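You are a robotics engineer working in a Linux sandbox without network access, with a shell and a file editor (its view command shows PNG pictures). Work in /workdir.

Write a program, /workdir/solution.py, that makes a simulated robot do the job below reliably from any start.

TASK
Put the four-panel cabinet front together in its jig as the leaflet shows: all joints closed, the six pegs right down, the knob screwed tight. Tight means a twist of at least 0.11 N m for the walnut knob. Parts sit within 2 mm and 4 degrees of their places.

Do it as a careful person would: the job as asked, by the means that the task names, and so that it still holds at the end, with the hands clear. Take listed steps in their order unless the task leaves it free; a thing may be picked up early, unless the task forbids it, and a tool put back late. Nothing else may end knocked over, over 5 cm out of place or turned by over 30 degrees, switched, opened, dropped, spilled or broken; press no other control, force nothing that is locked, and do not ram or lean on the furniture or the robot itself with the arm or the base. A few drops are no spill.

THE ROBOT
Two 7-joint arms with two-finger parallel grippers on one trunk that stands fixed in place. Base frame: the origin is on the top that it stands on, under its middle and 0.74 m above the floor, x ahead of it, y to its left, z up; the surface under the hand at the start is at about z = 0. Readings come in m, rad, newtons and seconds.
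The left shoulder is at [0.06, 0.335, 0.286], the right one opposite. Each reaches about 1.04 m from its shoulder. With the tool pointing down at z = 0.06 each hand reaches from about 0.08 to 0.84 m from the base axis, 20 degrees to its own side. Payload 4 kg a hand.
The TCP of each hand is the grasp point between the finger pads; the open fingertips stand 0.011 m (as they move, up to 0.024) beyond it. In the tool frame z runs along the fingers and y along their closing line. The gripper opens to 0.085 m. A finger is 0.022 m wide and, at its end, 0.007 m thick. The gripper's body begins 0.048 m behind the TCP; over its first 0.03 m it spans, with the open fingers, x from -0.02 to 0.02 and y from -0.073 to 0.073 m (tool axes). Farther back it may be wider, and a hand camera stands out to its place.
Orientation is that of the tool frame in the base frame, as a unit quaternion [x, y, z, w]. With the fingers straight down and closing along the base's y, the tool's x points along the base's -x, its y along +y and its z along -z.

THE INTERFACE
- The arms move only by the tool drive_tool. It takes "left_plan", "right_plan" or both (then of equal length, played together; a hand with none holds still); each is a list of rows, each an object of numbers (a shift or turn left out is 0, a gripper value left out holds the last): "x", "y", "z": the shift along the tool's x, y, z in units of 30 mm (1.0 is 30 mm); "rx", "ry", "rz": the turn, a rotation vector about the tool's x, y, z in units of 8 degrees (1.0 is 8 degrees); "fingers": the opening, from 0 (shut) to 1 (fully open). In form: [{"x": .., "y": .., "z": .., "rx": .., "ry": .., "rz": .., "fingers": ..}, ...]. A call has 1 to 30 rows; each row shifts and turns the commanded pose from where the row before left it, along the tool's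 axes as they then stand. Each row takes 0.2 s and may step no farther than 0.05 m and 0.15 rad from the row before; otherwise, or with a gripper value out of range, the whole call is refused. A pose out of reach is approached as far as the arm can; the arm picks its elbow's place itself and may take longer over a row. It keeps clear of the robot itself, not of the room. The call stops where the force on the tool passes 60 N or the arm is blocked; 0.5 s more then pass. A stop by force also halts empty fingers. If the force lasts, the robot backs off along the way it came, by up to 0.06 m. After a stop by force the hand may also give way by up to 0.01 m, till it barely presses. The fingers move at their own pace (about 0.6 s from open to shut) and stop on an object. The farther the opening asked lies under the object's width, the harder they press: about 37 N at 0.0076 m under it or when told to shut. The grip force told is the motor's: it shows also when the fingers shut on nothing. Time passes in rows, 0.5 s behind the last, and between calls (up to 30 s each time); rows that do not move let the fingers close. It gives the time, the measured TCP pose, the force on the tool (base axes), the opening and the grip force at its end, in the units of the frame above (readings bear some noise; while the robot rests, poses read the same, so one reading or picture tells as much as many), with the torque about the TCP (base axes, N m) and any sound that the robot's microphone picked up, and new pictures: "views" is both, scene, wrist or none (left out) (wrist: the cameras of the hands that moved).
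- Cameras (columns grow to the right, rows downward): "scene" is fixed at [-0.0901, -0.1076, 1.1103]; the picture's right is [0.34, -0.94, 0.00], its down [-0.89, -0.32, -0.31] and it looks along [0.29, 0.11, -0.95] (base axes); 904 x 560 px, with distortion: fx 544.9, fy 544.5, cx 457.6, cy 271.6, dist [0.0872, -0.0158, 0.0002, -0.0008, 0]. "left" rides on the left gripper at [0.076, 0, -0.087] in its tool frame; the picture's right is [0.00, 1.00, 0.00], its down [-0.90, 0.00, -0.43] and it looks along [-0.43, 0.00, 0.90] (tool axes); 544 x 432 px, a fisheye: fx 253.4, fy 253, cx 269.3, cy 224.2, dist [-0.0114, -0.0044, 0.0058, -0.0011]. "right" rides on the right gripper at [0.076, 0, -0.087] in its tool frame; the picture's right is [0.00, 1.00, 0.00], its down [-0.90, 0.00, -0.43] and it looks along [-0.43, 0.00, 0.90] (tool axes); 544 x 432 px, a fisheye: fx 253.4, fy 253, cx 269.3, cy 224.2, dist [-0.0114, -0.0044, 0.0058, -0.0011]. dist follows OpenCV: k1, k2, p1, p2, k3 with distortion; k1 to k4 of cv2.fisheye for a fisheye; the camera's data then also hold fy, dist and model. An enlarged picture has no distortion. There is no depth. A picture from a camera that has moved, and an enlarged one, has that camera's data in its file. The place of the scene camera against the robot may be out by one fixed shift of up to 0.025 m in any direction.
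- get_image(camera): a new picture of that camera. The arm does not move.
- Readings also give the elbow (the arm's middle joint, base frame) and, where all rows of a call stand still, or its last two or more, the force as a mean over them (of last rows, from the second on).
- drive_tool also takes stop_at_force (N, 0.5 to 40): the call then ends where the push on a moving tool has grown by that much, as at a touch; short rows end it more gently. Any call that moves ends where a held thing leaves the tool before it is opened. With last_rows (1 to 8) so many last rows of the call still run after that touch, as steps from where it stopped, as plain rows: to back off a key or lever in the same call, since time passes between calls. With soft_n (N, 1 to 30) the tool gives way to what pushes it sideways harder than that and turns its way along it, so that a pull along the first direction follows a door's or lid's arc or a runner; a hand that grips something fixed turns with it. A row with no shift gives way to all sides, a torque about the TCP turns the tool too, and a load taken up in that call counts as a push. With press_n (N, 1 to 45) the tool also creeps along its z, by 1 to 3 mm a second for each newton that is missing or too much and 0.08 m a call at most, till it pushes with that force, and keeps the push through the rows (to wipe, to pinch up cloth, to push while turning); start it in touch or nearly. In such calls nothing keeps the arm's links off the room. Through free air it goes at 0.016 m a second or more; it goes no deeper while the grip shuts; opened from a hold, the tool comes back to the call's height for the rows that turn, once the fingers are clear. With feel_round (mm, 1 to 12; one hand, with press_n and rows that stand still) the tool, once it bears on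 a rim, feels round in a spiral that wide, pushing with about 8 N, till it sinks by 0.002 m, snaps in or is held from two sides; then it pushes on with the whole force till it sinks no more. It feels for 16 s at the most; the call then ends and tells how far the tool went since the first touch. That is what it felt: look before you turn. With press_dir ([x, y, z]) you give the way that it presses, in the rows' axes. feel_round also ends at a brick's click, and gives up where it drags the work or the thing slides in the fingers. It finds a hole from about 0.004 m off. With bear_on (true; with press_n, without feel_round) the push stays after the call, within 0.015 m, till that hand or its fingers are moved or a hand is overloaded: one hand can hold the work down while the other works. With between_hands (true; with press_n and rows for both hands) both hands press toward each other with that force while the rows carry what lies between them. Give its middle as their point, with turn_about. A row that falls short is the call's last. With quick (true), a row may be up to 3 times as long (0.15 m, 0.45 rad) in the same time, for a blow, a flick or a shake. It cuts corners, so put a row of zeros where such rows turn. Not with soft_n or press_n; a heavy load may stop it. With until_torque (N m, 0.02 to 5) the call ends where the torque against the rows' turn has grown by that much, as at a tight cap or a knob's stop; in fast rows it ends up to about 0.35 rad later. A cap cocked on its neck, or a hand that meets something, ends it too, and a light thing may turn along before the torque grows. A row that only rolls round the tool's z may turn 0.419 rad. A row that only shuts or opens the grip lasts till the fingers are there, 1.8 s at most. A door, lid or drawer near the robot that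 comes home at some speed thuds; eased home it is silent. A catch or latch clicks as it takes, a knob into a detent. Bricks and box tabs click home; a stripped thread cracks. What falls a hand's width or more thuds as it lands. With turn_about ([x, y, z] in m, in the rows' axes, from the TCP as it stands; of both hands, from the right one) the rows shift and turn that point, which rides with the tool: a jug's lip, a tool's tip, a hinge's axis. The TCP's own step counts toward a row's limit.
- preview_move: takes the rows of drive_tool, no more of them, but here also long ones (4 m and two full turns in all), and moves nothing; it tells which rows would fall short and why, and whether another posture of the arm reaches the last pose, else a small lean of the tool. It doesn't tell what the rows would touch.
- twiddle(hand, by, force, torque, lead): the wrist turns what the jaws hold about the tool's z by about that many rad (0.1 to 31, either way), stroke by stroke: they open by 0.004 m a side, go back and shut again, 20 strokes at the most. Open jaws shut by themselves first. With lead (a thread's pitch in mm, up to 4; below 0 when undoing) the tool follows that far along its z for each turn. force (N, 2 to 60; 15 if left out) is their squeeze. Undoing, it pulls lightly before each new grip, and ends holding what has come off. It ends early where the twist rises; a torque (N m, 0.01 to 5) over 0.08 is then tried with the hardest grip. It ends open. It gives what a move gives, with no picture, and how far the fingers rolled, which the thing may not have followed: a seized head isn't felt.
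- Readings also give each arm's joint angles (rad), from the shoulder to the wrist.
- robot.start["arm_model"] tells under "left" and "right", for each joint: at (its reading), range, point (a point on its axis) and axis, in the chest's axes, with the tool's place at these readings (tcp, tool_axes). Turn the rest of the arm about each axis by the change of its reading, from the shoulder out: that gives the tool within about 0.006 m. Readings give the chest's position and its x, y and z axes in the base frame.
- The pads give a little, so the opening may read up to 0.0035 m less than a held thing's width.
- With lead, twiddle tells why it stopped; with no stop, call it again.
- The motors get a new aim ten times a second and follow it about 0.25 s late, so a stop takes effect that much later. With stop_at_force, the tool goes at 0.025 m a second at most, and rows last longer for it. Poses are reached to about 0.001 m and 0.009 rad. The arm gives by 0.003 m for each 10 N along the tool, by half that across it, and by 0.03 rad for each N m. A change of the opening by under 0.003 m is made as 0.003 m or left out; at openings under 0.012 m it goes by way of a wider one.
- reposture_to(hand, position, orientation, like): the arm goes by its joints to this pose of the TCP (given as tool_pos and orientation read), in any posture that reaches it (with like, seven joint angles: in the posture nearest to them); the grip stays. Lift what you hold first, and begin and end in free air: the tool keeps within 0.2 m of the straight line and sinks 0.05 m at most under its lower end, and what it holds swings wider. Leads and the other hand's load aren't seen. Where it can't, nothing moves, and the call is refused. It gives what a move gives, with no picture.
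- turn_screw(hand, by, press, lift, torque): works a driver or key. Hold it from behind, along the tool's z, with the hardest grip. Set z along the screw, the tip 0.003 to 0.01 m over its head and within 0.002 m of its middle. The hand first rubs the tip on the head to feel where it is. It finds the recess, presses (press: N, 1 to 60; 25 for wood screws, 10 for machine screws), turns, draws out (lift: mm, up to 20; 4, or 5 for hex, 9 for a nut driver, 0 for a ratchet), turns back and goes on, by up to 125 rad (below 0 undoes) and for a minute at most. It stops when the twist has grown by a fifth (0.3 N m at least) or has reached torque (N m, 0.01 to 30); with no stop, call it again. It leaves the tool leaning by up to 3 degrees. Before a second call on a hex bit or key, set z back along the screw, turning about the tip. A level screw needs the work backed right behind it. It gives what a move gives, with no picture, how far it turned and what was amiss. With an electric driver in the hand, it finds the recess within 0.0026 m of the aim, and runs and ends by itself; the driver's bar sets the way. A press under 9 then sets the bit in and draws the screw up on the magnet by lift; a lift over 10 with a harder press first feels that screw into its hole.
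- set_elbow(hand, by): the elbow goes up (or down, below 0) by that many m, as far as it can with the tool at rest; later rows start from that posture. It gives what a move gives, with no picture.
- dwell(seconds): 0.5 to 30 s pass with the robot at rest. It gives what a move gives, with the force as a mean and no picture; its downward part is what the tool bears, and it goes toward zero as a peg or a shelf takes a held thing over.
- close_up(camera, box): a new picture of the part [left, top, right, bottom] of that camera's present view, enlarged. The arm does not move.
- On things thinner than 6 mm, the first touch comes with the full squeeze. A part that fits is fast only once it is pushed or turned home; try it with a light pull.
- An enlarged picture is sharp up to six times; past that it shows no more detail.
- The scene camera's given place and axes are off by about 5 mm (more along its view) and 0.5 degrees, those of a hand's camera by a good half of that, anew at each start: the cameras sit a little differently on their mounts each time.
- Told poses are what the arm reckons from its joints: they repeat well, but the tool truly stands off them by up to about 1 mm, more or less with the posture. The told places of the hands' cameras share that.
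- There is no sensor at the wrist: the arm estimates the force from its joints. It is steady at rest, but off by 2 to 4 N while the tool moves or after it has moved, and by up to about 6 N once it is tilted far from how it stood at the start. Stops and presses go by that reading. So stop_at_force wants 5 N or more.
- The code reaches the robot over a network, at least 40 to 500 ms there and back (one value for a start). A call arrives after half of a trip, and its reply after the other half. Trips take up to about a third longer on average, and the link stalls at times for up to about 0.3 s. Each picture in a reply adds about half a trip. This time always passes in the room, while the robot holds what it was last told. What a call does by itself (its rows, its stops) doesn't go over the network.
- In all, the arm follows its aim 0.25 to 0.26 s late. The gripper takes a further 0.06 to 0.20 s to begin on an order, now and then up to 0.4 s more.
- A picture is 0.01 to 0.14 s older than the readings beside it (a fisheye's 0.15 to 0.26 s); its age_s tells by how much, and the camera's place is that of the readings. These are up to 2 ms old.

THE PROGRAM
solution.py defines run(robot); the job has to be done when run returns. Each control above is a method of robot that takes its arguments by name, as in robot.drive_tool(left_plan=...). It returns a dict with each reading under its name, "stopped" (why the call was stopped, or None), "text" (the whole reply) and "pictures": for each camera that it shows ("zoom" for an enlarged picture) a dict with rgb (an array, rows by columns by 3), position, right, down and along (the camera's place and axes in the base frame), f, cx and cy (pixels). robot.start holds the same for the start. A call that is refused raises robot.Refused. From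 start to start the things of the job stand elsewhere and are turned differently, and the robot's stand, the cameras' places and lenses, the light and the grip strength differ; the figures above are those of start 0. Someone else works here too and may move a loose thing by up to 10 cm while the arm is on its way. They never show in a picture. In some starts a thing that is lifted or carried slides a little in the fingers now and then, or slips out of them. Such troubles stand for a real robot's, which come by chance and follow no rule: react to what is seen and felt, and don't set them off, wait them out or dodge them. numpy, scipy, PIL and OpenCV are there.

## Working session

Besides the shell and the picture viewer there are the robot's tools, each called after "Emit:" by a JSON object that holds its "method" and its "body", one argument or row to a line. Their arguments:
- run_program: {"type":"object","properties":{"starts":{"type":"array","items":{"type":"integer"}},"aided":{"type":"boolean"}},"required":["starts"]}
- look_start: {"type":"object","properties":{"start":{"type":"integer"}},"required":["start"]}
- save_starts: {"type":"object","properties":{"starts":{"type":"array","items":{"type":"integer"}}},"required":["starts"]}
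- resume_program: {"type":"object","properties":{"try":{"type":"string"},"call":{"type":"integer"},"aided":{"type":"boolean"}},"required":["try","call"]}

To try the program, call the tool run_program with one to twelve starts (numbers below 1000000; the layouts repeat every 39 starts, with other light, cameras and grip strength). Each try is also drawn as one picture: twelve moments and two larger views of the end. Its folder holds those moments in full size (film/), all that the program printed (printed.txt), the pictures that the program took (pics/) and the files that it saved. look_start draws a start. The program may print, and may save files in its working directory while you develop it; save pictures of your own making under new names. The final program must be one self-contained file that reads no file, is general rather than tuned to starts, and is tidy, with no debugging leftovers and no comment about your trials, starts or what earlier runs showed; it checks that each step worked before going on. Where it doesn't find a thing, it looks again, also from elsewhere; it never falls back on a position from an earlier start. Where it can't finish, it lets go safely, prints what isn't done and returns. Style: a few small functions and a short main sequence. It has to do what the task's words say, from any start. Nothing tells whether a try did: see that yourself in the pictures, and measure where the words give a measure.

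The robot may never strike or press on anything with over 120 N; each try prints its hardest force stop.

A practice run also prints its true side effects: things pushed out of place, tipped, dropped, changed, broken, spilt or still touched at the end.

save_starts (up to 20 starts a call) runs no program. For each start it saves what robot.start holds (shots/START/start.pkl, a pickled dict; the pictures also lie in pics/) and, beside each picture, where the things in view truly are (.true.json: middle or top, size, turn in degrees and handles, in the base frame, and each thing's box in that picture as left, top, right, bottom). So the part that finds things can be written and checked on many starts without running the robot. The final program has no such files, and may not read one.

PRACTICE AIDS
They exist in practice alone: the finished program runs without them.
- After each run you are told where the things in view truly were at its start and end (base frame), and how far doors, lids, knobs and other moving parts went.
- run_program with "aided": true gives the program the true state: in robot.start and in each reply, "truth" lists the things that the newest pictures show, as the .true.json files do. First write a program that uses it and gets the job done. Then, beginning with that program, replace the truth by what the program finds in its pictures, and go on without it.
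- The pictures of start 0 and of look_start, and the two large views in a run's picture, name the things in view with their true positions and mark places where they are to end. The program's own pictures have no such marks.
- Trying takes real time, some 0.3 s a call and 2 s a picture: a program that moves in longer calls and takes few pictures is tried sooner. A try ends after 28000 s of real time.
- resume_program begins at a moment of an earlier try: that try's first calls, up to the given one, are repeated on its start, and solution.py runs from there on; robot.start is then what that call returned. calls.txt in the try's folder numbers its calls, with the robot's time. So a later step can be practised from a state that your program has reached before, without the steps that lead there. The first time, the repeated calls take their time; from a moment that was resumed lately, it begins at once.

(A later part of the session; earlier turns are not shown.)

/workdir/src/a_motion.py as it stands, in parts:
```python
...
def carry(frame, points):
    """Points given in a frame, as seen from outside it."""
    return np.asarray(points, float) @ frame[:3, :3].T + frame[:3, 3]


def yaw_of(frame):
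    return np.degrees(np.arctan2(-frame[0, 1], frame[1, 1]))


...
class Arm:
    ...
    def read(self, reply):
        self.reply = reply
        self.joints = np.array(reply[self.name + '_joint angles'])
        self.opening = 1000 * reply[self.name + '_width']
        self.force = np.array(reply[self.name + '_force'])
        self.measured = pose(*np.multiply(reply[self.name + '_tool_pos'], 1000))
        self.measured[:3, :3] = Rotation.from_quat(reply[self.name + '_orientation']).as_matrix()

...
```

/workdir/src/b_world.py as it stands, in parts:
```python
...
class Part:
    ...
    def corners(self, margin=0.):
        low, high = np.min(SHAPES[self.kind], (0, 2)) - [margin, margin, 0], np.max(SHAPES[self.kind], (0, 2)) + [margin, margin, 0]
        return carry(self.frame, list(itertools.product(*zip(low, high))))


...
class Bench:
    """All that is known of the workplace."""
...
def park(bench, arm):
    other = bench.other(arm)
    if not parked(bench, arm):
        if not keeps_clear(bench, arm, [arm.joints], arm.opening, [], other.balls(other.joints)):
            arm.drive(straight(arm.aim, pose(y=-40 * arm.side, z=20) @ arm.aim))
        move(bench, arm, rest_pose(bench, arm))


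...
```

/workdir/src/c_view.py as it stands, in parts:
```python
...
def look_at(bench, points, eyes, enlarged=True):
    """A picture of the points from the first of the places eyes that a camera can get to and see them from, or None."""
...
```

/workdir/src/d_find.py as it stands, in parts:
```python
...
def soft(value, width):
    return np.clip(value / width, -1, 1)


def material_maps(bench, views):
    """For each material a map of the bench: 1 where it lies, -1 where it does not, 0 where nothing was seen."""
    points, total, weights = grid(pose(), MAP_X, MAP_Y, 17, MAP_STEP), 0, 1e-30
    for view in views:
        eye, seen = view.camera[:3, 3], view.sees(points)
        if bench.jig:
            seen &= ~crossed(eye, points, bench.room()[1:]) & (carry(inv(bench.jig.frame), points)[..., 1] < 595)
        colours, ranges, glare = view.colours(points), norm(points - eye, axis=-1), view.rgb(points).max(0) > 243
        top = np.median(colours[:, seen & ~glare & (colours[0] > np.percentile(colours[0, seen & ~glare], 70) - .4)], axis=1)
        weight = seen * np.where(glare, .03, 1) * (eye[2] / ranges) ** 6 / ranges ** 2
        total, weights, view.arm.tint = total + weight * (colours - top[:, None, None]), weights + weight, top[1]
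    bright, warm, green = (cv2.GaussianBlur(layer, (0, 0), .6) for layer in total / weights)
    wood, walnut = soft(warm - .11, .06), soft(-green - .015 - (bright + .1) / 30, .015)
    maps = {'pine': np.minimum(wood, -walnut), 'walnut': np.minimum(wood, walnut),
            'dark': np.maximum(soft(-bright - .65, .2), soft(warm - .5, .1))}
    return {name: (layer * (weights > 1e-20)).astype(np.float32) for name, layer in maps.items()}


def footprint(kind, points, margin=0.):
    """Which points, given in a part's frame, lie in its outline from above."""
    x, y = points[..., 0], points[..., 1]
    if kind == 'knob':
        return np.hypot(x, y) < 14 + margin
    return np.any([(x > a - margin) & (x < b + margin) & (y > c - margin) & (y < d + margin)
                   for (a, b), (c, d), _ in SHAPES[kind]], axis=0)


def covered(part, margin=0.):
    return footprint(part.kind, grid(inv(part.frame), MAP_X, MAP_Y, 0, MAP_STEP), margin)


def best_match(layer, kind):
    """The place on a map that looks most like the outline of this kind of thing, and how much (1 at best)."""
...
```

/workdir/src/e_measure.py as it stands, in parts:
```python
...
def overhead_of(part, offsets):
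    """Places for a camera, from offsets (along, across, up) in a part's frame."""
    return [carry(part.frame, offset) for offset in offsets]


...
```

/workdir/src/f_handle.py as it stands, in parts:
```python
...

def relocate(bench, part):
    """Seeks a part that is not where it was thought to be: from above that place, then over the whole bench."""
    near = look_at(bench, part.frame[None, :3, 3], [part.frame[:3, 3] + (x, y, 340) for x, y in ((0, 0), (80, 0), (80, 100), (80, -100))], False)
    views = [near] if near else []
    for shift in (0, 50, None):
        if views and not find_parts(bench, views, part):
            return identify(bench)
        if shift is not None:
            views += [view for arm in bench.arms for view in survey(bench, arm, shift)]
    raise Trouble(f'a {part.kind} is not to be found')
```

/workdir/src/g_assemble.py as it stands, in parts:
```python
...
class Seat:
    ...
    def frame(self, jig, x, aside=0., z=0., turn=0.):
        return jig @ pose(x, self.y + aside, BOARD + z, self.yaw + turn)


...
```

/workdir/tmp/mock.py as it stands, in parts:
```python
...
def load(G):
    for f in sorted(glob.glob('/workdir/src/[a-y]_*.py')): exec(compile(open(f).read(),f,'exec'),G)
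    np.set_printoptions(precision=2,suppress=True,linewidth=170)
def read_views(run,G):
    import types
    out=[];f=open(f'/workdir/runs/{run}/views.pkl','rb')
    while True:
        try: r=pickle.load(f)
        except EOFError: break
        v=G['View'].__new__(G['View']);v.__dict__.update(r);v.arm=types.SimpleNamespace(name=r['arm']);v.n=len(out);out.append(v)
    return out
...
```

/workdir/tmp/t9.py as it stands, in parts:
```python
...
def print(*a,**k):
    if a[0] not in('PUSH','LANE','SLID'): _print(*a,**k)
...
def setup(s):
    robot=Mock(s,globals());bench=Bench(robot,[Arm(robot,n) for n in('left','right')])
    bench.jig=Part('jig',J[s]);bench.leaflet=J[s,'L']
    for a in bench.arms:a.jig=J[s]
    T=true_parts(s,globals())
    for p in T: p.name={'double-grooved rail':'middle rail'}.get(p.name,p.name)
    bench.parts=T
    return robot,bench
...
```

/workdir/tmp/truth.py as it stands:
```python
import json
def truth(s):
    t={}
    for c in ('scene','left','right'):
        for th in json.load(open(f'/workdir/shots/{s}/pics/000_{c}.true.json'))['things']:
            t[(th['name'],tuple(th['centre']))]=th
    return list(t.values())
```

View /workdir/tmp/b.jpg

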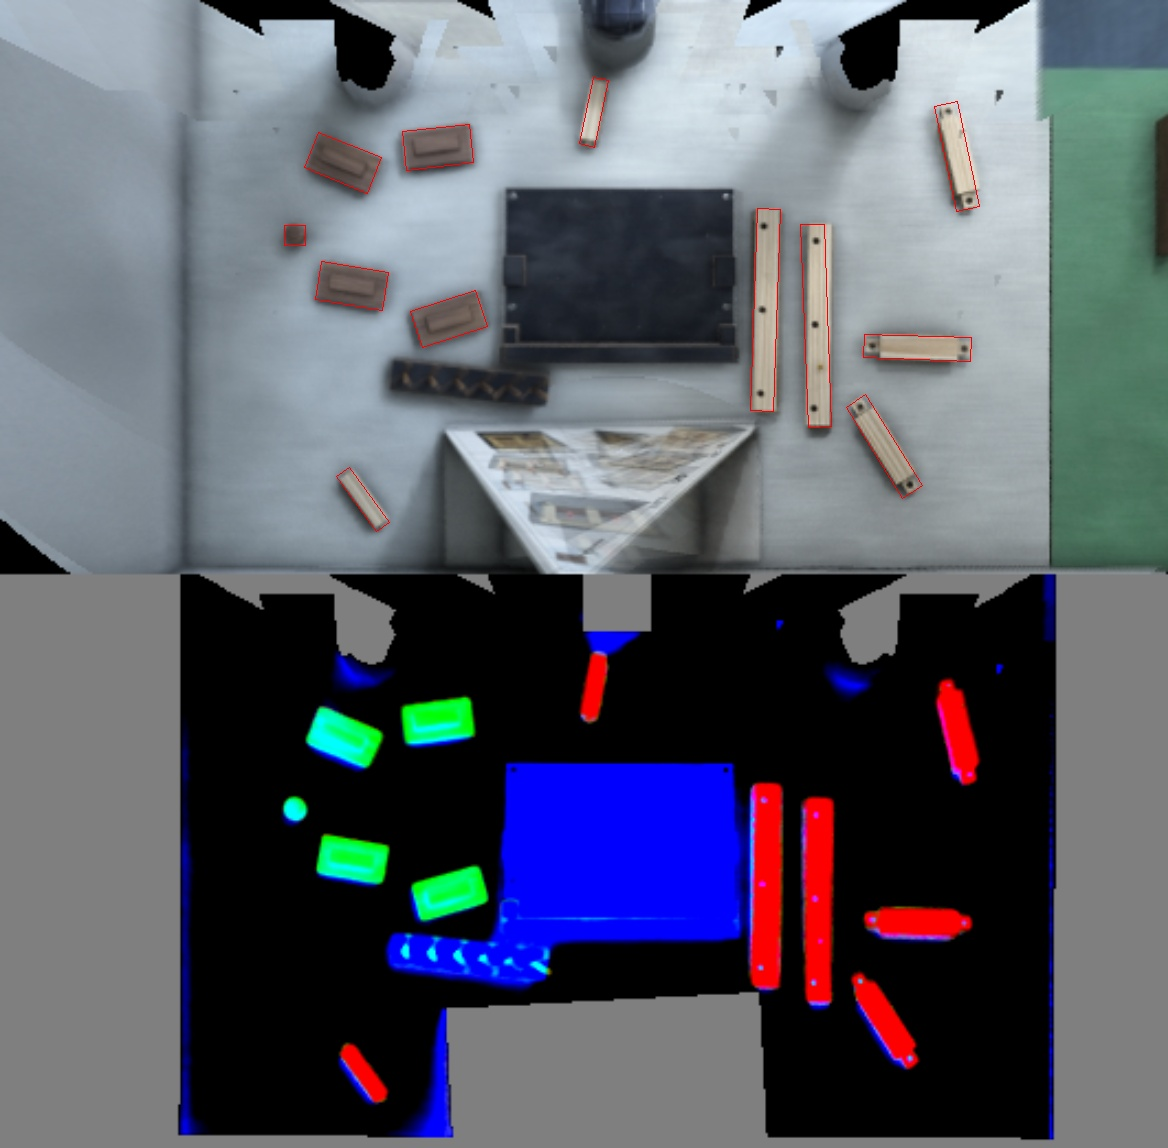

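View /workdir/tmp/a.jpg

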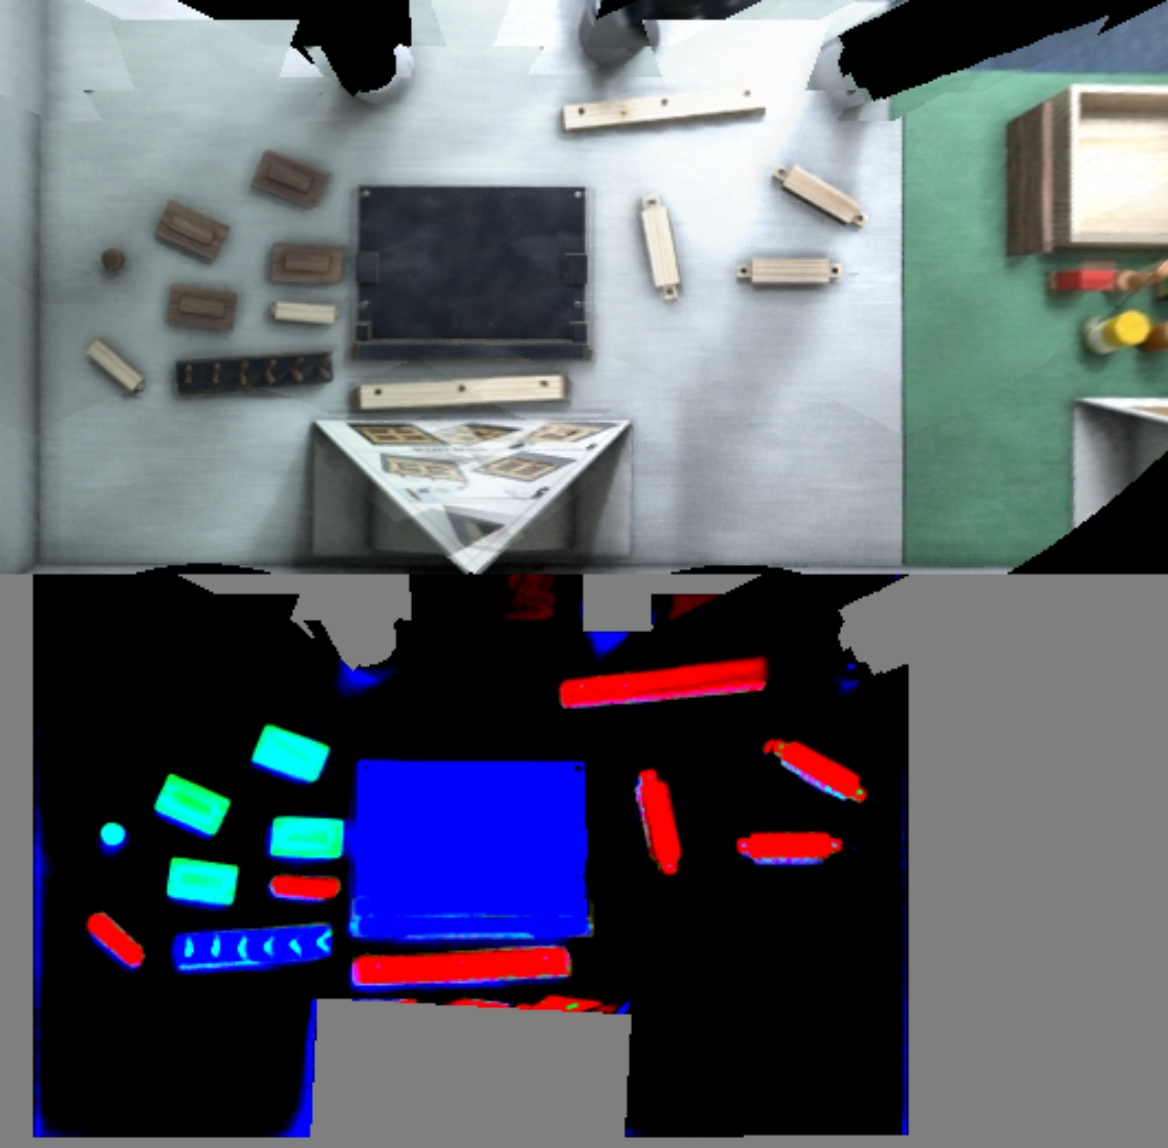

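```bash
cd /workdir && for s in 4 9 13 30; do echo == $s; grep -vE '^ +[0-9]+ +[0-9.]+ [lr] |VIEW|^ *$|TEXT' runs/012_start$s/printed.txt | sed -n '/STEP/,$p' | cut -c1-170; done
```

```text
== 4
STEP install stile knob stile call 54 clock 110.8 Seat(name='plain stile', y=0, yaw=90, entry=70, release=92, home=110)
  MEASURE v26 stile knob stile True moved [-0.51 -0.44] -0.1 jig [117.66 275.18] 178.2 | knob stile off [0.11 0.15] -179.9 z [0.0, 0.028] tilt 0
  MEASURE v27 stile knob stile True moved [1.19 1.01] 0.2 jig [71.19  1.01] 90.2 | knob stile off [0.2  1.05] -179.9 z [0.012, 0.04] tilt 0
LANE plain stile []
SLID plain stile [92.74 -0.23 12.2 ]
PUSH plain stile reached 0.63
REAR plain stile 48.6 1.0 33
   TRUE knob stile [0.422, -0.098, 0.026] -90.0 x-home 0.3
STEP drive_peg peg  call 79 clock 169.1
  MEASURE v29 peg  True moved [-2.87  0.8 ] 0.0 jig [ 112.7  -393.62] 88.1 | draw peg off [  0.07 -34.65] -180.0 z [0.008, 0.05] tilt 0
FOUND [-0.55 -0.7   0.  ]
PEG height 0.9548509528686893
PEG top 2.671826799728038
STEP drive_peg peg  call 96 clock 205.0
  MEASURE v32 peg  True moved [-3.58  0.63] 0.0 jig [ 113.16 -358.81] 88.1 | draw peg off [0.59 0.16] -180.0 z [0.008, 0.05] tilt 0
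FOUND [-0.55  0.05  0.  ]
PEG height 1.7548509528686793
PEG top 2.8718267997280407
STEP screw_knob knob  call 113 clock 238.5
  MEASURE v35 knob  True moved [-1.3 -1.4] 0.0 jig [  72.44 -461.44] 0.1 
FOUND [-0.04 -0.81 -0.  ]
KNOB height 5.097310080404412
KNOB height 2.997310080404418 None
KNOB height 1.797310080404415 None
KNOB height 1.1973100804044208 None
KNOB height 0.49731008040441793 the twist at the wrist rose to the torque asked for
END clock 445.1 calls 133 cpu 11.975716976
== 9
STEP install stile knob stile call 52 clock 101.1 Seat(name='plain stile', y=0, yaw=90, entry=70, release=92, home=110)
  MEASURE v26 stile knob stile True moved [0. 0.] 0.0 jig [ 45.19 269.83] -177.7 | knob stile off [-0.93 -0.2 ] -179.8 z [0.0, 0.028] tilt 0
  MEASURE v27 stile knob stile True moved [-0.09  0.21] 0.2 jig [69.91  0.21] 90.2 | knob stile off [-0.84  1.12] -179.9 z [0.012, 0.04] tilt 0
LANE plain stile []
SLID plain stile [92.74  0.17 12.6 ]
PUSH plain stile reached 0.51
REAR plain stile 41.2 0.5 33
   TRUE knob stile [0.422, -0.098, 0.026] -90.0 x-home 0.3
STEP drive_peg peg  call 76 clock 158.4
  MEASURE v29 peg  True moved [-0.69  0.22] 0.0 jig [ 156.91 -387.94] 88.1 | draw peg off [  0.25 -34.22] 179.0 z [0.008, 0.05] tilt 0
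FOUND [ 0.8 -0.4  0. ]
PEG height 18.75485095286868
PEG height 0.35485095286868784
PEG top 2.2718267997280464
STEP drive_peg peg  call 94 clock 199.0
  MEASURE v32 peg  True moved [-0.9   0.03] 0.0 jig [ 157.84 -353.15] 88.1 | draw peg off [0.27 0.56] 179.0 z [0.008, 0.05] tilt 0
FOUND [-0.7  -1.15  0.  ]
PEG height 1.8548509528686878
PEG top 1.6718267997280378
STEP screw_knob knob  call 111 clock 230.7
  MEASURE v35 knob  True moved [-2.5  0.5] 0.0 jig [ 137.32 -459.26] 0.1 
FOUND [-0.72 -0.78  0.  ]
KNOB height 7.895546117945585
KNOB height 6.195546117945597 None
KNOB height 4.595546117945588 None
KNOB height 5.095546117945588 None
KNOB height 5.195546117945597 the twist at the wrist rose to the torque asked for
END clock 438.1 calls 131 cpu 11.910044388
== 13
STEP install stile knob stile call 55 clock 106.6 Seat(name='plain stile', y=0, yaw=90, entry=70, release=92, home=110)
  MEASURE v26 stile knob stile True moved [-0.08  0.69] 0.0 jig [ 29.67 274.84] 7.2 | knob stile off [-0.91  1.52] 180.0 z [0.0, 0.028] tilt 0
  MEASURE v27 stile knob stile True moved [0.47 0.89] -0.1 jig [70.47  0.89] 89.9 | knob stile off [0.87 1.43] 179.7 z [0.012, 0.04] tilt 0
LANE plain stile []
SLID plain stile [90.79 -1.61 16.2 ]
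the plain stile caught on its way in; trying again
PUSH plain stile reached 0.42
REAR plain stile 50.1 1.4 33
   TRUE knob stile [0.422, 0.0, 0.03] -90.0 x-home 0.3
STEP drive_peg peg  call 78 clock 153.1
  MEASURE v29 peg  True moved [-1.52  0.55] 0.0 jig [ 162.62 -404.1 ] 92.2 | draw peg off [  1.53 -34.9 ] 178.0 z [0.008, 0.05] tilt 0
FOUND [-3.25 -4.    0.  ]
PEG height 8.454850952868696
PEG top 9.571826799728044
STEP drive_peg peg  call 96 clock 187.7
  MEASURE v32 peg  True moved [-2.9 -0.1] 0.0 jig [ 159.9  -369.78] 92.2 | draw peg off [-0.07 -0.57] 178.0 z [0.008, 0.05] tilt 0
FOUND [-4. -4.  0.]
PEG height 5.7548509528686935
PEG top 6.0718267997280435
STEP screw_knob knob  call 113 clock 219.2
  MEASURE v35 knob  True moved [0.4 0.9] 0.0 jig [ -45.44 -422.07] 0.2 
  MEASURE v36 knob  True moved [-0.5 -1.2] 0.0 jig [-160.5   -1.2] 0.2 
FOUND [-5.25 -5.24  0.  ]
KNOB height 11.89444183982205
KNOB height 12.294441839822056 None
KNOB height 12.49444183982206 None
KNOB height 18.594441839822053 the grip shut on nothing
END clock 415.4 calls 141 cpu 12.24143612
== 30
STEP install stile knob stile call 54 clock 115.7 Seat(name='plain stile', y=0, yaw=90, entry=70, release=92, home=110)
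  MEASURE v26 stile knob stile True moved [-0.41 -1.78] -0.1 jig [ 39.94 269.84] -177.6 | knob stile off [ 0.36 -1.21] -179.3 z [0.0, 0.028] tilt 0
  MEASURE v27 stile knob stile True moved [-0.86 -0.89] 0.3 jig [69.13 -0.89] 90.3 | knob stile off [0.12 0.24] -179.3 z [0.012, 0.04] tilt 0
LANE plain stile []
SLID plain stile [91.17 -0.15 12.1 ]
PUSH plain stile reached 0.52
REAR plain stile 49.0 0.6 33
   TRUE knob stile [0.422, 0.002, 0.026] -90.0 x-home 0.3
STEP drive_peg peg  call 76 clock 165.6
  MEASURE v29 peg  True moved [-5.75  1.93] 0.0 jig [ 111.64 -416.62] 79.7 | draw peg off [ -7.95 -35.24] -179.0 z [0.008, 0.05] tilt 0
FOUND [-1.75 -1.6   0.  ]
PEG height 1.9548509528686964
PEG top 2.0718267997280293
STEP drive_peg peg  call 94 clock 205.9
  MEASURE v32 peg  True moved [-4.95  0.16] 0.0 jig [ 118.72 -383.96] 79.7 | draw peg off [-0.06 -1.54] -178.0 z [0.008, 0.05] tilt 0
FOUND [-0.4 -1.6  0. ]
PEG height 0.8548509528686878
PEG top 2.171826799728038
STEP screw_knob knob  call 111 clock 242.2
  MEASURE v35 knob  True moved [ 0.4 -0.5] 0.0 jig [ -49.76 -373.94] -0.3 
  MEASURE v36 knob  True moved [ 0.6 -0. ] 0.0 jig [-159.4   -0. ] -0.3 
FOUND [-0.46 -1.71 -0.  ]
KNOB height 5.794849303866002
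KNOB height 4.594849303865999 None
KNOB height 2.9948493038660047 None
KNOB height 1.6948493038660075 None
KNOB height 2.094849303865999 the twist at the wrist rose to the torque asked for
END clock 472.1 calls 141 cpu 12.140683164
```

```bash
cd /workdir && cat > tmp/t14.py <<'E'
import sys;sys.path.insert(0,'tmp')
src=open('tmp/t9.py').read().split("if __name__")[0];exec(src)
look=lambda *a,**k:1
for s in map(int,sys.argv[1:]) if sys.argv[1:] else range(39):
    t=time.time();robot,bench=setup(s)
    park(bench,bench.arms[0]);park(bench,bench.arms[1]);out=[]
    for p in bench.parts:
        try:
            if p.kind=='stile':
                places = [(x, y, z) for z in (260, 340) for x in (0, 60, -60) for y in (0, 80, -80)]
                if look_at(bench,p.corners(12),overhead_of(p,places)) is None: out.append(('stile',p.frame[:2,3].round(),round(yaw_of(p.frame))))
            if p.kind=='rail':
                for side in(1,-1):
                    places = [(x, side * y, z) for y, z in ((170, 190), (210, 260), (130, 220)) for x in (0, 90, -90, 170, -170)]
                    if look_at(bench,p.corners(12),overhead_of(p,places)) is None: out.append((p.name,side,p.frame[:2,3].round(),round(yaw_of(p.frame))))
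        except Trouble as e: out.append(str(e))
    print(s,out,round(time.time()-t),flush=True)
E
nproc; (for i in 0 1 2 3; do python3 tmp/t14.py $(seq $i 4 38) > tmp/o$i.txt & done; wait); cat tmp/o[0-3].txt | sort -n | grep -v '\[\] '
```

```text
2
10 [('end rail', 1, array([646., 379.]), -152)] 1
12 [('middle rail', 1, array([649., 347.]), -101)] 1
13 [('stile', array([372., 195.]), 0)] 1
14 [('stile', array([381., 228.]), -9), ('end rail', -1, array([188., 250.]), -107)] 1
17 [('middle rail', -1, array([640., 423.]), 45)] 1
23 [('middle rail', -1, array([651., 356.]), 38)] 1
27 [('end rail', -1, array([117., 235.]), 167)] 1
30 [('middle rail', 1, array([652., 344.]), -68)] 1
32 [('middle rail', -1, array([578., 268.]), 82)] 1
```

```bash
cd /workdir && grep -vE '^ *$' runs/012_start13/printed.txt | sed -n '/STEP install/,/STEP drive/p' | cut -c1-200; for s in 1 3 4 9 30; do grep -B3 SLID runs/012_start$s/printed.txt | head -2 | cut -c1-200; done
```

```text
STEP install stile knob stile call 55 clock 106.6 Seat(name='plain stile', y=0, yaw=90, entry=70, release=92, home=110)
    56  109.2 l move      travel    n 7 to [342.2 276.8 126.7] err [-0.07 -0.92  0.7 ] [ 0. -0.  5.] dq 0.15 w 85.1 F [0.2 1.  0.9] 
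  VIEW 26 call 57 look/check_place/bring/shift/install/persist/persist
  MEASURE v26 stile knob stile True moved [-0.08  0.69] 0.0 jig [ 29.67 274.84] 7.2 | knob stile off [-0.91  1.52] 180.0 z [0.0, 0.028] tilt 0
    58  111.1 l come_down take      n 2 to [342.1 277.5  52.7] err [-0.69 -0.42  0.1 ] [-4.  4.  1.] dq 0.03 w 42.2 F [-0.3  0.9  1.2] 
    59  113.0 l feel      come_down n 6 to [342.1 277.5  26.7] err [-0.09 -0.42  0.4 ] [-4.  4.  1.] dq 0.01 w 42.2 F [0.9 1.2 1.9] 
    60  114.3 l take      bring     n 1 to [342.1 277.5  26.7] err [ 0.01 -0.12  0.5 ] [ 0. -2.  3.] dq 0.00 w 31.7 F [1.2 0.8 1.6] 
    61  116.1 l go        bring     n 5 to [342.1 277.5 126.7] err [-0.19 -0.52  1.  ] [-2.  2.  1.] dq 0.02 w 31.7 F [ 0.5  2.  -0.5] 
    62  119.2 l move      travel    n12 to [381.4   2.5 138.7] err [-0.2  -0.64 -0.1 ] [ 4. -1.  2.] dq 0.03 w 31.7 F [-0.3  2.1  0.8] 
    63  120.9 l go        shift     n 4 to [381.4   2.5  60.7] err [-0.4  -0.24  0.8 ] [ 1. -1. -2.] dq 0.02 w 31.7 F [-0.7  1.   0.2] 
    64  122.6 l feel      shift     n 5 to [381.4   2.5  38.7] err [ 0.2  -0.24  1.1 ] [ 1. -1.  1.] dq 0.01 w 31.7 F [0.  1.3 2. ] 
    65  124.8 l let_go    shift     n 4 to [381.4   2.5 138.7] err [-0.6  -0.34  0.7 ] [ 3. -0.  1.] dq 0.02 w 84.8 F [0.2 0.7 1.1] 
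    66  130.7 l move      travel    n26 to [381.4   2.5 138.7] err [-0.1  -1.14  2.1 ] [-1. -4.  1.] dq 0.01 w 84.8 F [0.4 1.1 0.6] 
  VIEW 27 call 67 look/check_place/slide_in/install/persist/persist/assemble
  MEASURE v27 stile knob stile True moved [0.47 0.89] -0.1 jig [70.47  0.89] 89.9 | knob stile off [0.87 1.43] 179.7 z [0.012, 0.04] tilt 0
LANE plain stile []
    68  132.6 l come_down take      n 2 to [381.9   3.4  64.7] err [-1.17 -1.03  1.5 ] [4. 1. 0.] dq 0.01 w 41.6 F [0.1 1.4 1. ] 
    69  134.5 l feel      come_down n 6 to [381.9   3.4  38.7] err [-0.87 -0.93  1.4 ] [4. 1. 0.] dq 0.01 w 41.6 F [1.2 0.6 2.1] 
    70  136.1 l take      slide_in  n 1 to [381.9   3.4  38.7] err [-0.67 -0.83  1.7 ] [ 3. -0.  3.] dq 0.01 w 32.0 F [1.5 0.6 2.3] 
    71  140.8 l feel      slide_in  n20 to [403.4   1.6  40.4] err [-1.3  -1.52  4.2 ] [-3. -3. -2.] dq 0.01 w 31.7 F [-1.3  3.1  7.1] 
    72  143.4 l let_go    slide_in  n 4 to [403.4   1.6 140.4] err [-1.4  -0.92  1.3 ] [-1. -4. -2.] dq 0.01 w 84.8 F [-0.1  0.8  0.1] 
SLID plain stile [90.79 -1.61 16.2 ]
the plain stile caught on its way in; trying again
    73  144.3 l move      travel    n 1 to [368.9   2.6 139.1] err [-0.79 -0.78  1.37] [-1. -4. -2.] dq 0.01 w 84.8 F [0.5 1.9 0.3] 
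    74  145.9 l come_down push_home n 2 to [368.9   2.6  65.1] err [-1.49 -1.38  1.07] [-4. -1. -2.] dq 0.01 w 0.0 F [-0.8  1.8  1.2] 
    75  147.8 l feel      come_down n 6 to [368.9   2.6  39.1] err [-1.49 -1.38  1.07] [-4. -1. -2.] dq 0.00 w 0.0 F [0.4 1.4 1.3] 
    76  151.4 l feel      push_home n14 to [409.1   2.4  39.1] err [-15.2   -1.33   1.87] [ 0. 14. -5.] dq 0.02 w 0.0 F [-0.2  0.9  1.4] stopped in row 14 (left hand): the force on the tool changed
PUSH plain stile reached 0.42
    77  153.1 l push_home install   n 5 to [424.5   2.5 139.1] err [-0.92  0.69  0.87] [ -1. -16.   4.] dq 0.02 w 84.8 F [1.1 1.5 0.2] 
  VIEW 28 call 78 look/short_of_home/short_of_home/install/persist/persist/assemble
REAR plain stile 50.1 1.4 33
   TRUE knob stile [0.422, 0.0, 0.03] -90.0 x-home 0.3
STEP drive_peg peg  call 78 clock 153.1
    70  149.3 l take      slide_in  n 1 to [380.9   2.4  38.7] err [ 0.14 -0.01  0.3 ] [ 4.  1. -4.] dq 0.01 w 32.1 F [1.4 2.  1.1] 
    71  154.2 l feel      slide_in  n20 to [402.1   0.8  39. ] err [0.1  0.22 3.6 ] [-1. -1. -0.] dq 0.01 w 32.1 F [-1.4  2.5  8.6] 
    69  114.7 l take      slide_in  n 1 to [379.3 102.1  38.7] err [0.2  0.24 0.5 ] [ 1. -4. -4.] dq 0.01 w 31.5 F [-0.7  0.1 -0.5] 
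    70  119.2 l feel      slide_in  n20 to [402.7 102.5  39.2] err [-0.5   0.01 -0.1 ] [ 1. -4. -0.] dq 0.01 w 31.5 F [-1.5  0.5 -0.1] 
    71  152.7 r take      slide_in  n 1 to [382.2 -97.   38.7] err [-0.1   0.05  1.  ] [ 0. -6. -0.] dq 0.00 w 32.0 F [-2.  -0.4  5.4] 
    72  157.6 r feel      slide_in  n20 to [403.9 -96.8  39.7] err [ 0.66 -0.23  0.2 ] [ 0. -3. -0.] dq 0.01 w 32.0 F [ 0.  -1.4  2.1] 
    68  141.4 r take      slide_in  n 1 to [381.2 -97.9  38.7] err [0.24 0.18 0.8 ] [ 0. -3. -2.] dq 0.00 w 31.9 F [-0.3  1.2  0.9] 
    69  146.2 r feel      slide_in  n20 to [403.  -96.4  39.5] err [0.66 0.18 0.6 ] [ 0. -3. -1.] dq 0.00 w 31.9 F [ 0.3  1.5 -1.4] 
    68  147.1 l take      slide_in  n 1 to [381.1   1.2  38.7] err [ 0.18 -0.34  0.8 ] [-1.  1. -0.] dq 0.00 w 31.9 F [ 1.9  0.9 -1.1] 
    69  152.1 l feel      slide_in  n20 to [404.    1.9  39.5] err [-0.79 -0.12  0.1 ] [-1.  1.  5.] dq 0.01 w 31.9 F [ 1.5 -0.4 -1. ] 
```

```bash
cd /workdir && cat > tmp/vw.py <<'E'
"""vw.py out run:n run:n ... : montage of views"""
import sys;sys.path.insert(0,'tmp');from mock import *
load(globals())
ims=[];C={}
for a in sys.argv[2:]:
    r,ns=a.split(':')
    V=C.setdefault(r,None) or read_views(r,globals());C[r]=V
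    for n in ns.split(','):
        v=V[int(n)];im=v.picture['rgb'][...,::-1];h,w=im.shape[:2];s=min(600/w,450/h)
        im=cv2.resize(im,None,fx=s,fy=s,interpolation=cv2.INTER_AREA);o=np.zeros((450,600,3),np.uint8);o[:im.shape[0],:im.shape[1]]=im
        cv2.putText(o,f'{r} v{v.n} {v.tag[:40]}',(4,14),0,.45,(0,255,255),1);ims.append(o)
c=2 if len(ims)<=4 else 3
while len(ims)%c: ims.append(ims[0]*0)
cv2.imwrite(sys.argv[1],np.vstack([np.hstack(ims[i:i+c]) for i in range(0,len(ims),c)]))
E
grep VIEW runs/012_start4/printed.txt | tail -16 | cut -c1-80; python3 tmp/vw.py tmp/a.jpg 012_start13:27,28 012_start4:34,36,37,40
```

```text
  VIEW 26 call 57 look/check_place/bring/shift/install/persist/persist
  VIEW 27 call 68 look/check_place/slide_in/install/persist/persist/assemble
  VIEW 28 call 79 look/short_of_home/short_of_home/install/persist/persist/assem
  VIEW 29 call 81 look/check_place/bring/bring_over/drive_peg/persist/persist
  VIEW 30 call 87 look/bring_over/drive_peg/persist/persist/assemble/run
  VIEW 31 call 92 look/drive_peg/persist/persist/assemble/run/run
  VIEW 32 call 98 look/check_place/bring/bring_over/drive_peg/persist/persist
  VIEW 33 call 104 look/bring_over/drive_peg/persist/persist/assemble/run
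  VIEW 34 call 109 look/drive_peg/persist/persist/assemble/run/run
  VIEW 35 call 115 look/check_place/bring/bring_over/screw_knob/persist/persist
  VIEW 36 call 121 look/bring_over/screw_knob/persist/persist/assemble/run
  VIEW 37 call 125 look/screw_knob/persist/persist/assemble/run/run
  VIEW 38 call 127 look/screw_knob/persist/persist/assemble/run/run
  VIEW 39 call 129 look/screw_knob/persist/persist/assemble/run/run
  VIEW 40 call 131 look/screw_knob/persist/persist/assemble/run/run
  VIEW 41 call 133 look/screw_knob/persist/persist/assemble/run/run
```

View /workdir/tmp/a.jpg

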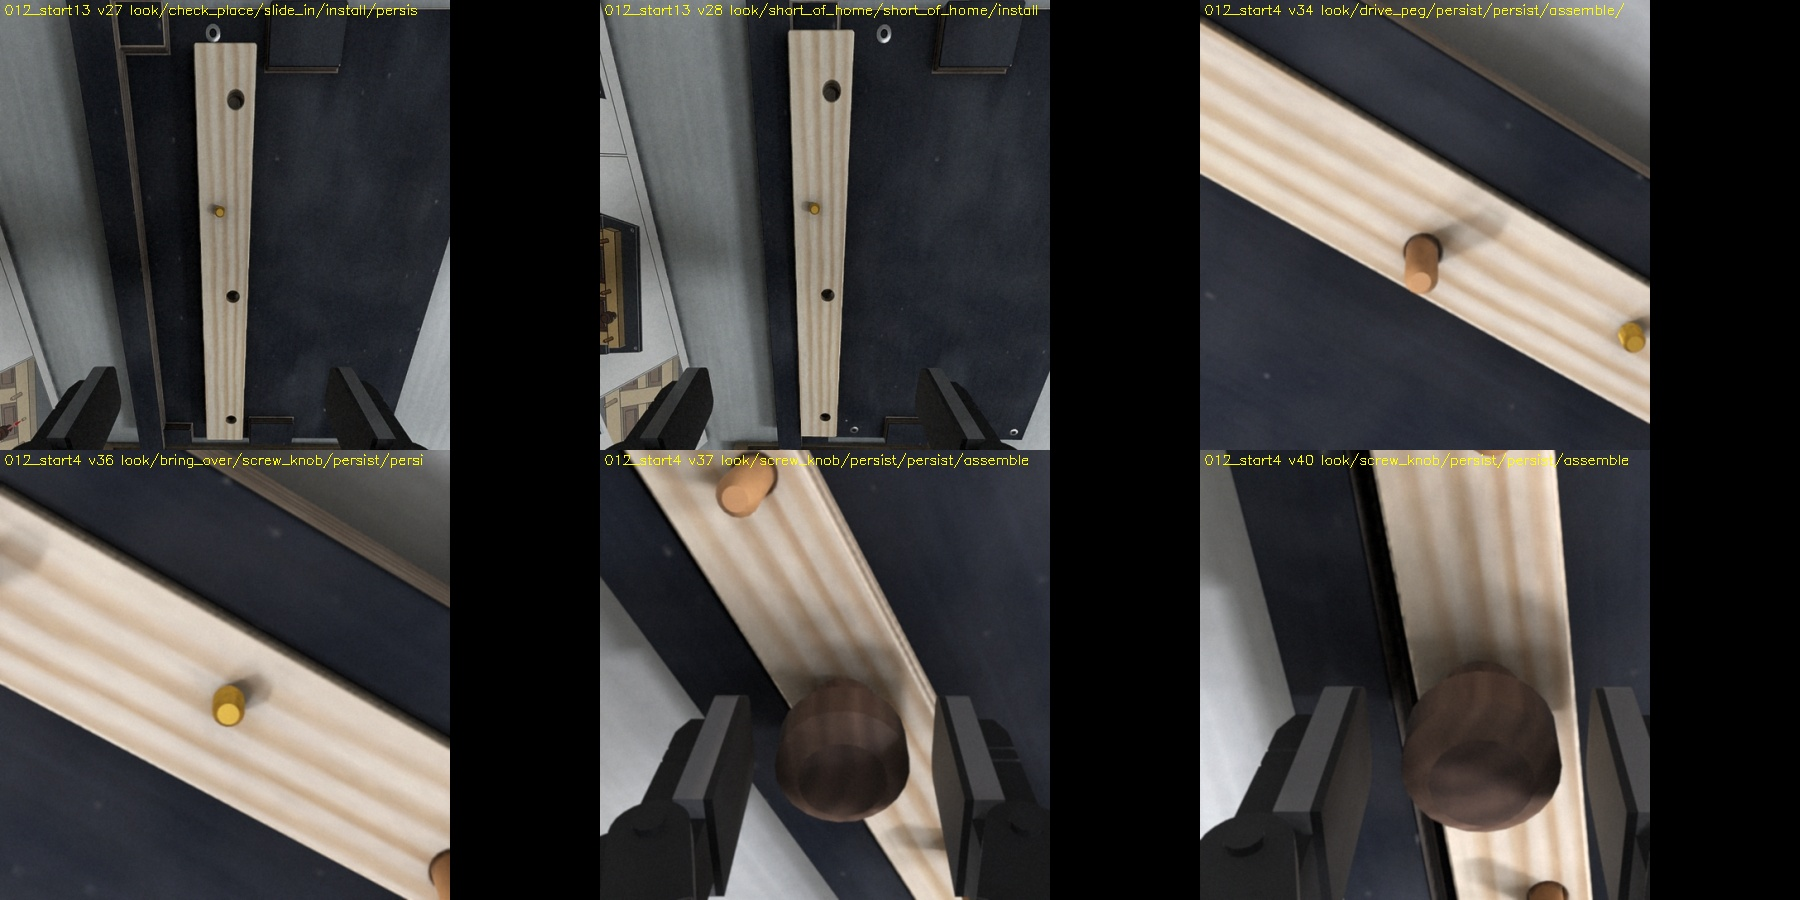

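```bash
cd /workdir && ls runs/012_start4; tail -18 runs/012_start4/calls.txt | cut -c1-400; grep -vE '^ *$' runs/012_start4/printed.txt | sed -n '/STEP screw/,$p' | cut -c1-700 | tail -22 | head -12
```

```text
calls.txt
film
film.png
pics
printed.txt
solution.py
state_113.pkl
state_54.pkl
state_79.pkl
state_96.pkl
views.pkl
116 244.3 s drive_tool
117 246.3 s drive_tool
118 247.4 s drive_tool
119 249.4 s drive_tool
120 252.3 s drive_tool
121 252.8 s close_up
122 254.3 s drive_tool
123 260.0 s drive_tool
124 308.5 s twiddle
125 308.8 s close_up
126 366.6 s twiddle
127 366.9 s close_up
128 426.4 s twiddle
129 426.6 s close_up
130 442.7 s twiddle
131 442.9 s close_up
132 445.1 s drive_tool
133 445.3 s get_image
   119  249.4 r go        bring     n 5 to [ 382.7 -559.4  134.5] err [-0.   0.  -0.4] [-1.  2.  2.] dq 0.00 w 27.1 F [-0.8 -1.9  1.3] 
   120  252.3 r move      travel    n11 to [ 426.  -153.8  166.5] err [-0.14 -0.01 -0.4 ] [-2.  1. -2.] dq 0.02 w 27.1 F [ 1.8 -0.3  2.1] 
  VIEW 36 call 121 look/bring_over/screw_knob/persist/persist/assemble/run
FOUND [-0.04 -0.81 -0.  ]
   122  254.3 r go        bring_ove n 3 to [ 426.  -154.6   92.5] err [-0.5 -0.2 -0.6] [-3.  3. -4.] dq 0.01 w 27.1 F [-1.7  1.1  1.1] 
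   123  260.0 r feel      screw_kno n27 to [ 426.  -154.6   66.5] err [-0.2  0.2  5.1] [-2.  1. -4.] dq 0.02 w 27.1 F [-0.8  0.5  3.4] stopped in row 24 (right hand): the force on the tool change
KNOB height 5.097310080404412
   TEXT clock: 308.5 | left_tool_pos: [0.3804, 0.5597, 0.4003] | left_orientation: [0.93, 0.299, 0.204, -0.066] | left_force: [0.6, -0.1, -1.2] | left_mean force: [0.7, -0.11, -1.14] | left_ft_torque: [0.27, 0.0, -0.12] | left_width: 0.0851 | left_grasp_force: 0.0 | left_joint angles: [-0.325, -0.129, 0.257, 1.766, 0.054, 1.068, -0.052] | left_elbow: [0.008, 0.318, 0.7031] | right_tool_pos: [0.4246, -0.1556, 0.0695] | right_orientation: [-0.519, 0.855, 0.005, -0.001] | right_force: [-1.9, 1.8, 2.0] | right_mean force: [-1.98, 1.87, 2.11] | right_ft_torque: [-0.1, -0.28, 0.05] | right_width: 0.0412 | right_grasp_force: 0.0 | right_join
KNOB height 2.997310080404418 None
  VIEW 37 call 125 look/screw_knob/persist/persist/assemble/run/run
   TEXT clock: 366.6 | left_tool_pos: [0.3804, 0.5597, 0.4002] | left_orientation: [0.93, 0.299, 0.204, -0.066] | left_force: [0.9, -0.1, -1.2] | left_mean force: [0.74, -0.17, -1.18] | left_ft_torque: [0.28, 0.03, -0.13] | left_width: 0.0851 | left_grasp_force: 0.1 | left_joint angles: [-0.325, -0.129, 0.257, 1.766, 0.054, 1.068, -0.052] | left_elbow: [0.008, 0.318, 0.7031] | right_tool_pos: [0.4248, -0.1551, 0.0683] | right_orientation: [0.736, -0.677, -0.009, -0.003] | right_force: [-0.3, -1.2, 2.0] | right_mean force: [-0.32, -1.29, 2.07] | right_ft_torque: [0.23, 0.0, -0.05] | right_width: 0.0412 | right_grasp_force: 0.2 | right_
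KNOB height 1.797310080404415 None
```

```bash
cd /workdir && python3 tmp/vw.py tmp/a.jpg 012_start4:38,39,41 012_start9:37,40,41
```

```text
(no output)
```

View /workdir/tmp/a.jpg

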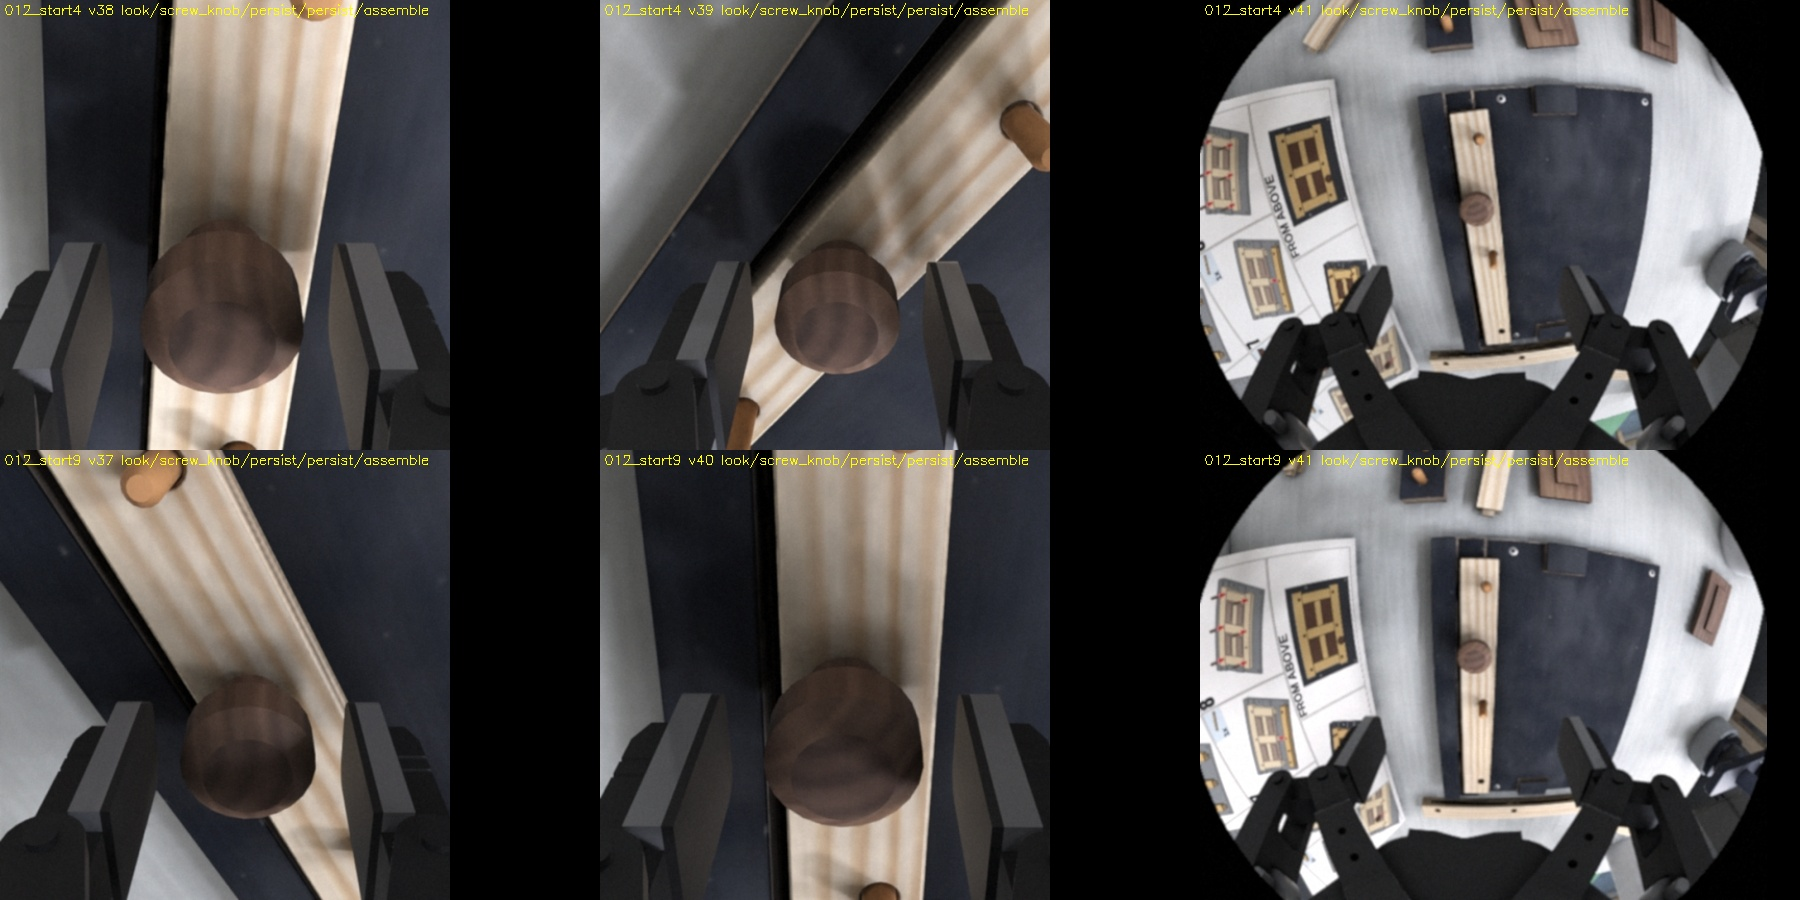

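```bash
cd /workdir && cat > tmp/t15.py <<'E'
import sys;sys.path.insert(0,'tmp');from mock import *
load(globals())
import os
from truth import truth
src=open('src/d_find.py').read()
i=src.index('def material_maps');j=src.index('def footprint')
exec(src[i:j].replace('def material_maps','def raw').replace("    wood, walnut =","    return bright,warm,green,weights\n    wood, walnut ="))
for run in sorted(os.listdir('runs')):
    if not os.path.exists(f'runs/{run}/views.pkl') or run<'009': continue
    V=read_views(run,globals());S=[v for v in V if 'survey' in v.tag and 'relocate' not in v.tag][:6]
    if len(S)<5: continue
    b=Bench(None,[],Part('jig',V[-1].jig),V[-1].leaflet)
    for v in S: v.arm.tint=0
    br,wa,gr,W=raw(b,S)
    s=int(run.split('start')[1]);P=np.array([t['centre'][:2] for t in truth(s%39) if 'peg' in t['name']])*1000
    out=[]
    for L in (np.maximum(soft(-br-.65,.2),soft(wa-.5,.1)),np.maximum(soft(-br-.85,.2),soft(wa-.5,.1)),np.maximum(soft(-br-.85,.2),soft(wa-.25,.1)),soft(-br+np.maximum(wa,0)-.9,.2),soft(-br+2*np.maximum(wa-.1,0)-1,.2)):
        L=(L*(W>1e-20)).astype(np.float32);L[covered(b.jig,5)]=-1
        sc,f=best_match(L,'rack');Q=carry(f,[(x,0,0) for x in np.arange(-87.5,88,35)])[:,:2]
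        out.append(f"{sc:.2f} {max(norm(Q-p,axis=1).min() for p in P):5.1f}")
    print(run.ljust(12),' | '.join(out))
E
python3 tmp/t15.py
```

```text
009_start0   0.58   4.7 | 0.78   6.3 | 0.78   6.3 | 0.76   6.3 | 0.89   6.3
009_start16  0.65   5.1 | 0.81   5.1 | 0.82   5.1 | 0.82   5.1 | 0.90   5.1
009_start2   0.76   5.2 | 0.89   6.2 | 0.90   6.2 | 0.91   6.2 | 0.91   6.2
009_start5   0.82   1.9 | 0.91   1.9 | 0.91   1.9 | 0.92   1.9 | 0.85   1.9
011_start0   0.58   4.7 | 0.78   6.3 | 0.78   6.3 | 0.76   6.3 | 0.89   6.3
011_start2   0.75   5.2 | 0.89   6.2 | 0.90   6.2 | 0.92   6.2 | 0.91   6.2
012_start1   0.72   1.9 | 0.91   1.9 | 0.91   1.9 | 0.93   1.9 | 0.96   1.9
012_start13  0.58  11.0 | 0.74  11.0 | 0.74  11.0 | 0.77   8.9 | 0.84   8.5
012_start22  0.63   7.6 | 0.79   4.3 | 0.79   4.3 | 0.80   4.3 | 0.88   4.3
012_start3   0.70   3.6 | 0.85   3.6 | 0.86   3.6 | 0.86   3.6 | 0.90   5.3
012_start30  0.71   3.9 | 0.88   3.9 | 0.89   3.9 | 0.91   3.9 | 0.90   3.9
012_start4   0.81   5.6 | 0.90   5.6 | 0.92   5.6 | 0.92   5.6 | 0.90   3.2
012_start7   0.49  13.0 | 0.66   2.9 | 0.65   2.9 | 0.69   2.9 | 0.77   2.9
012_start9   0.68  10.6 | 0.80  12.3 | 0.81  12.3 | 0.83  10.6 | 0.82  12.3
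```

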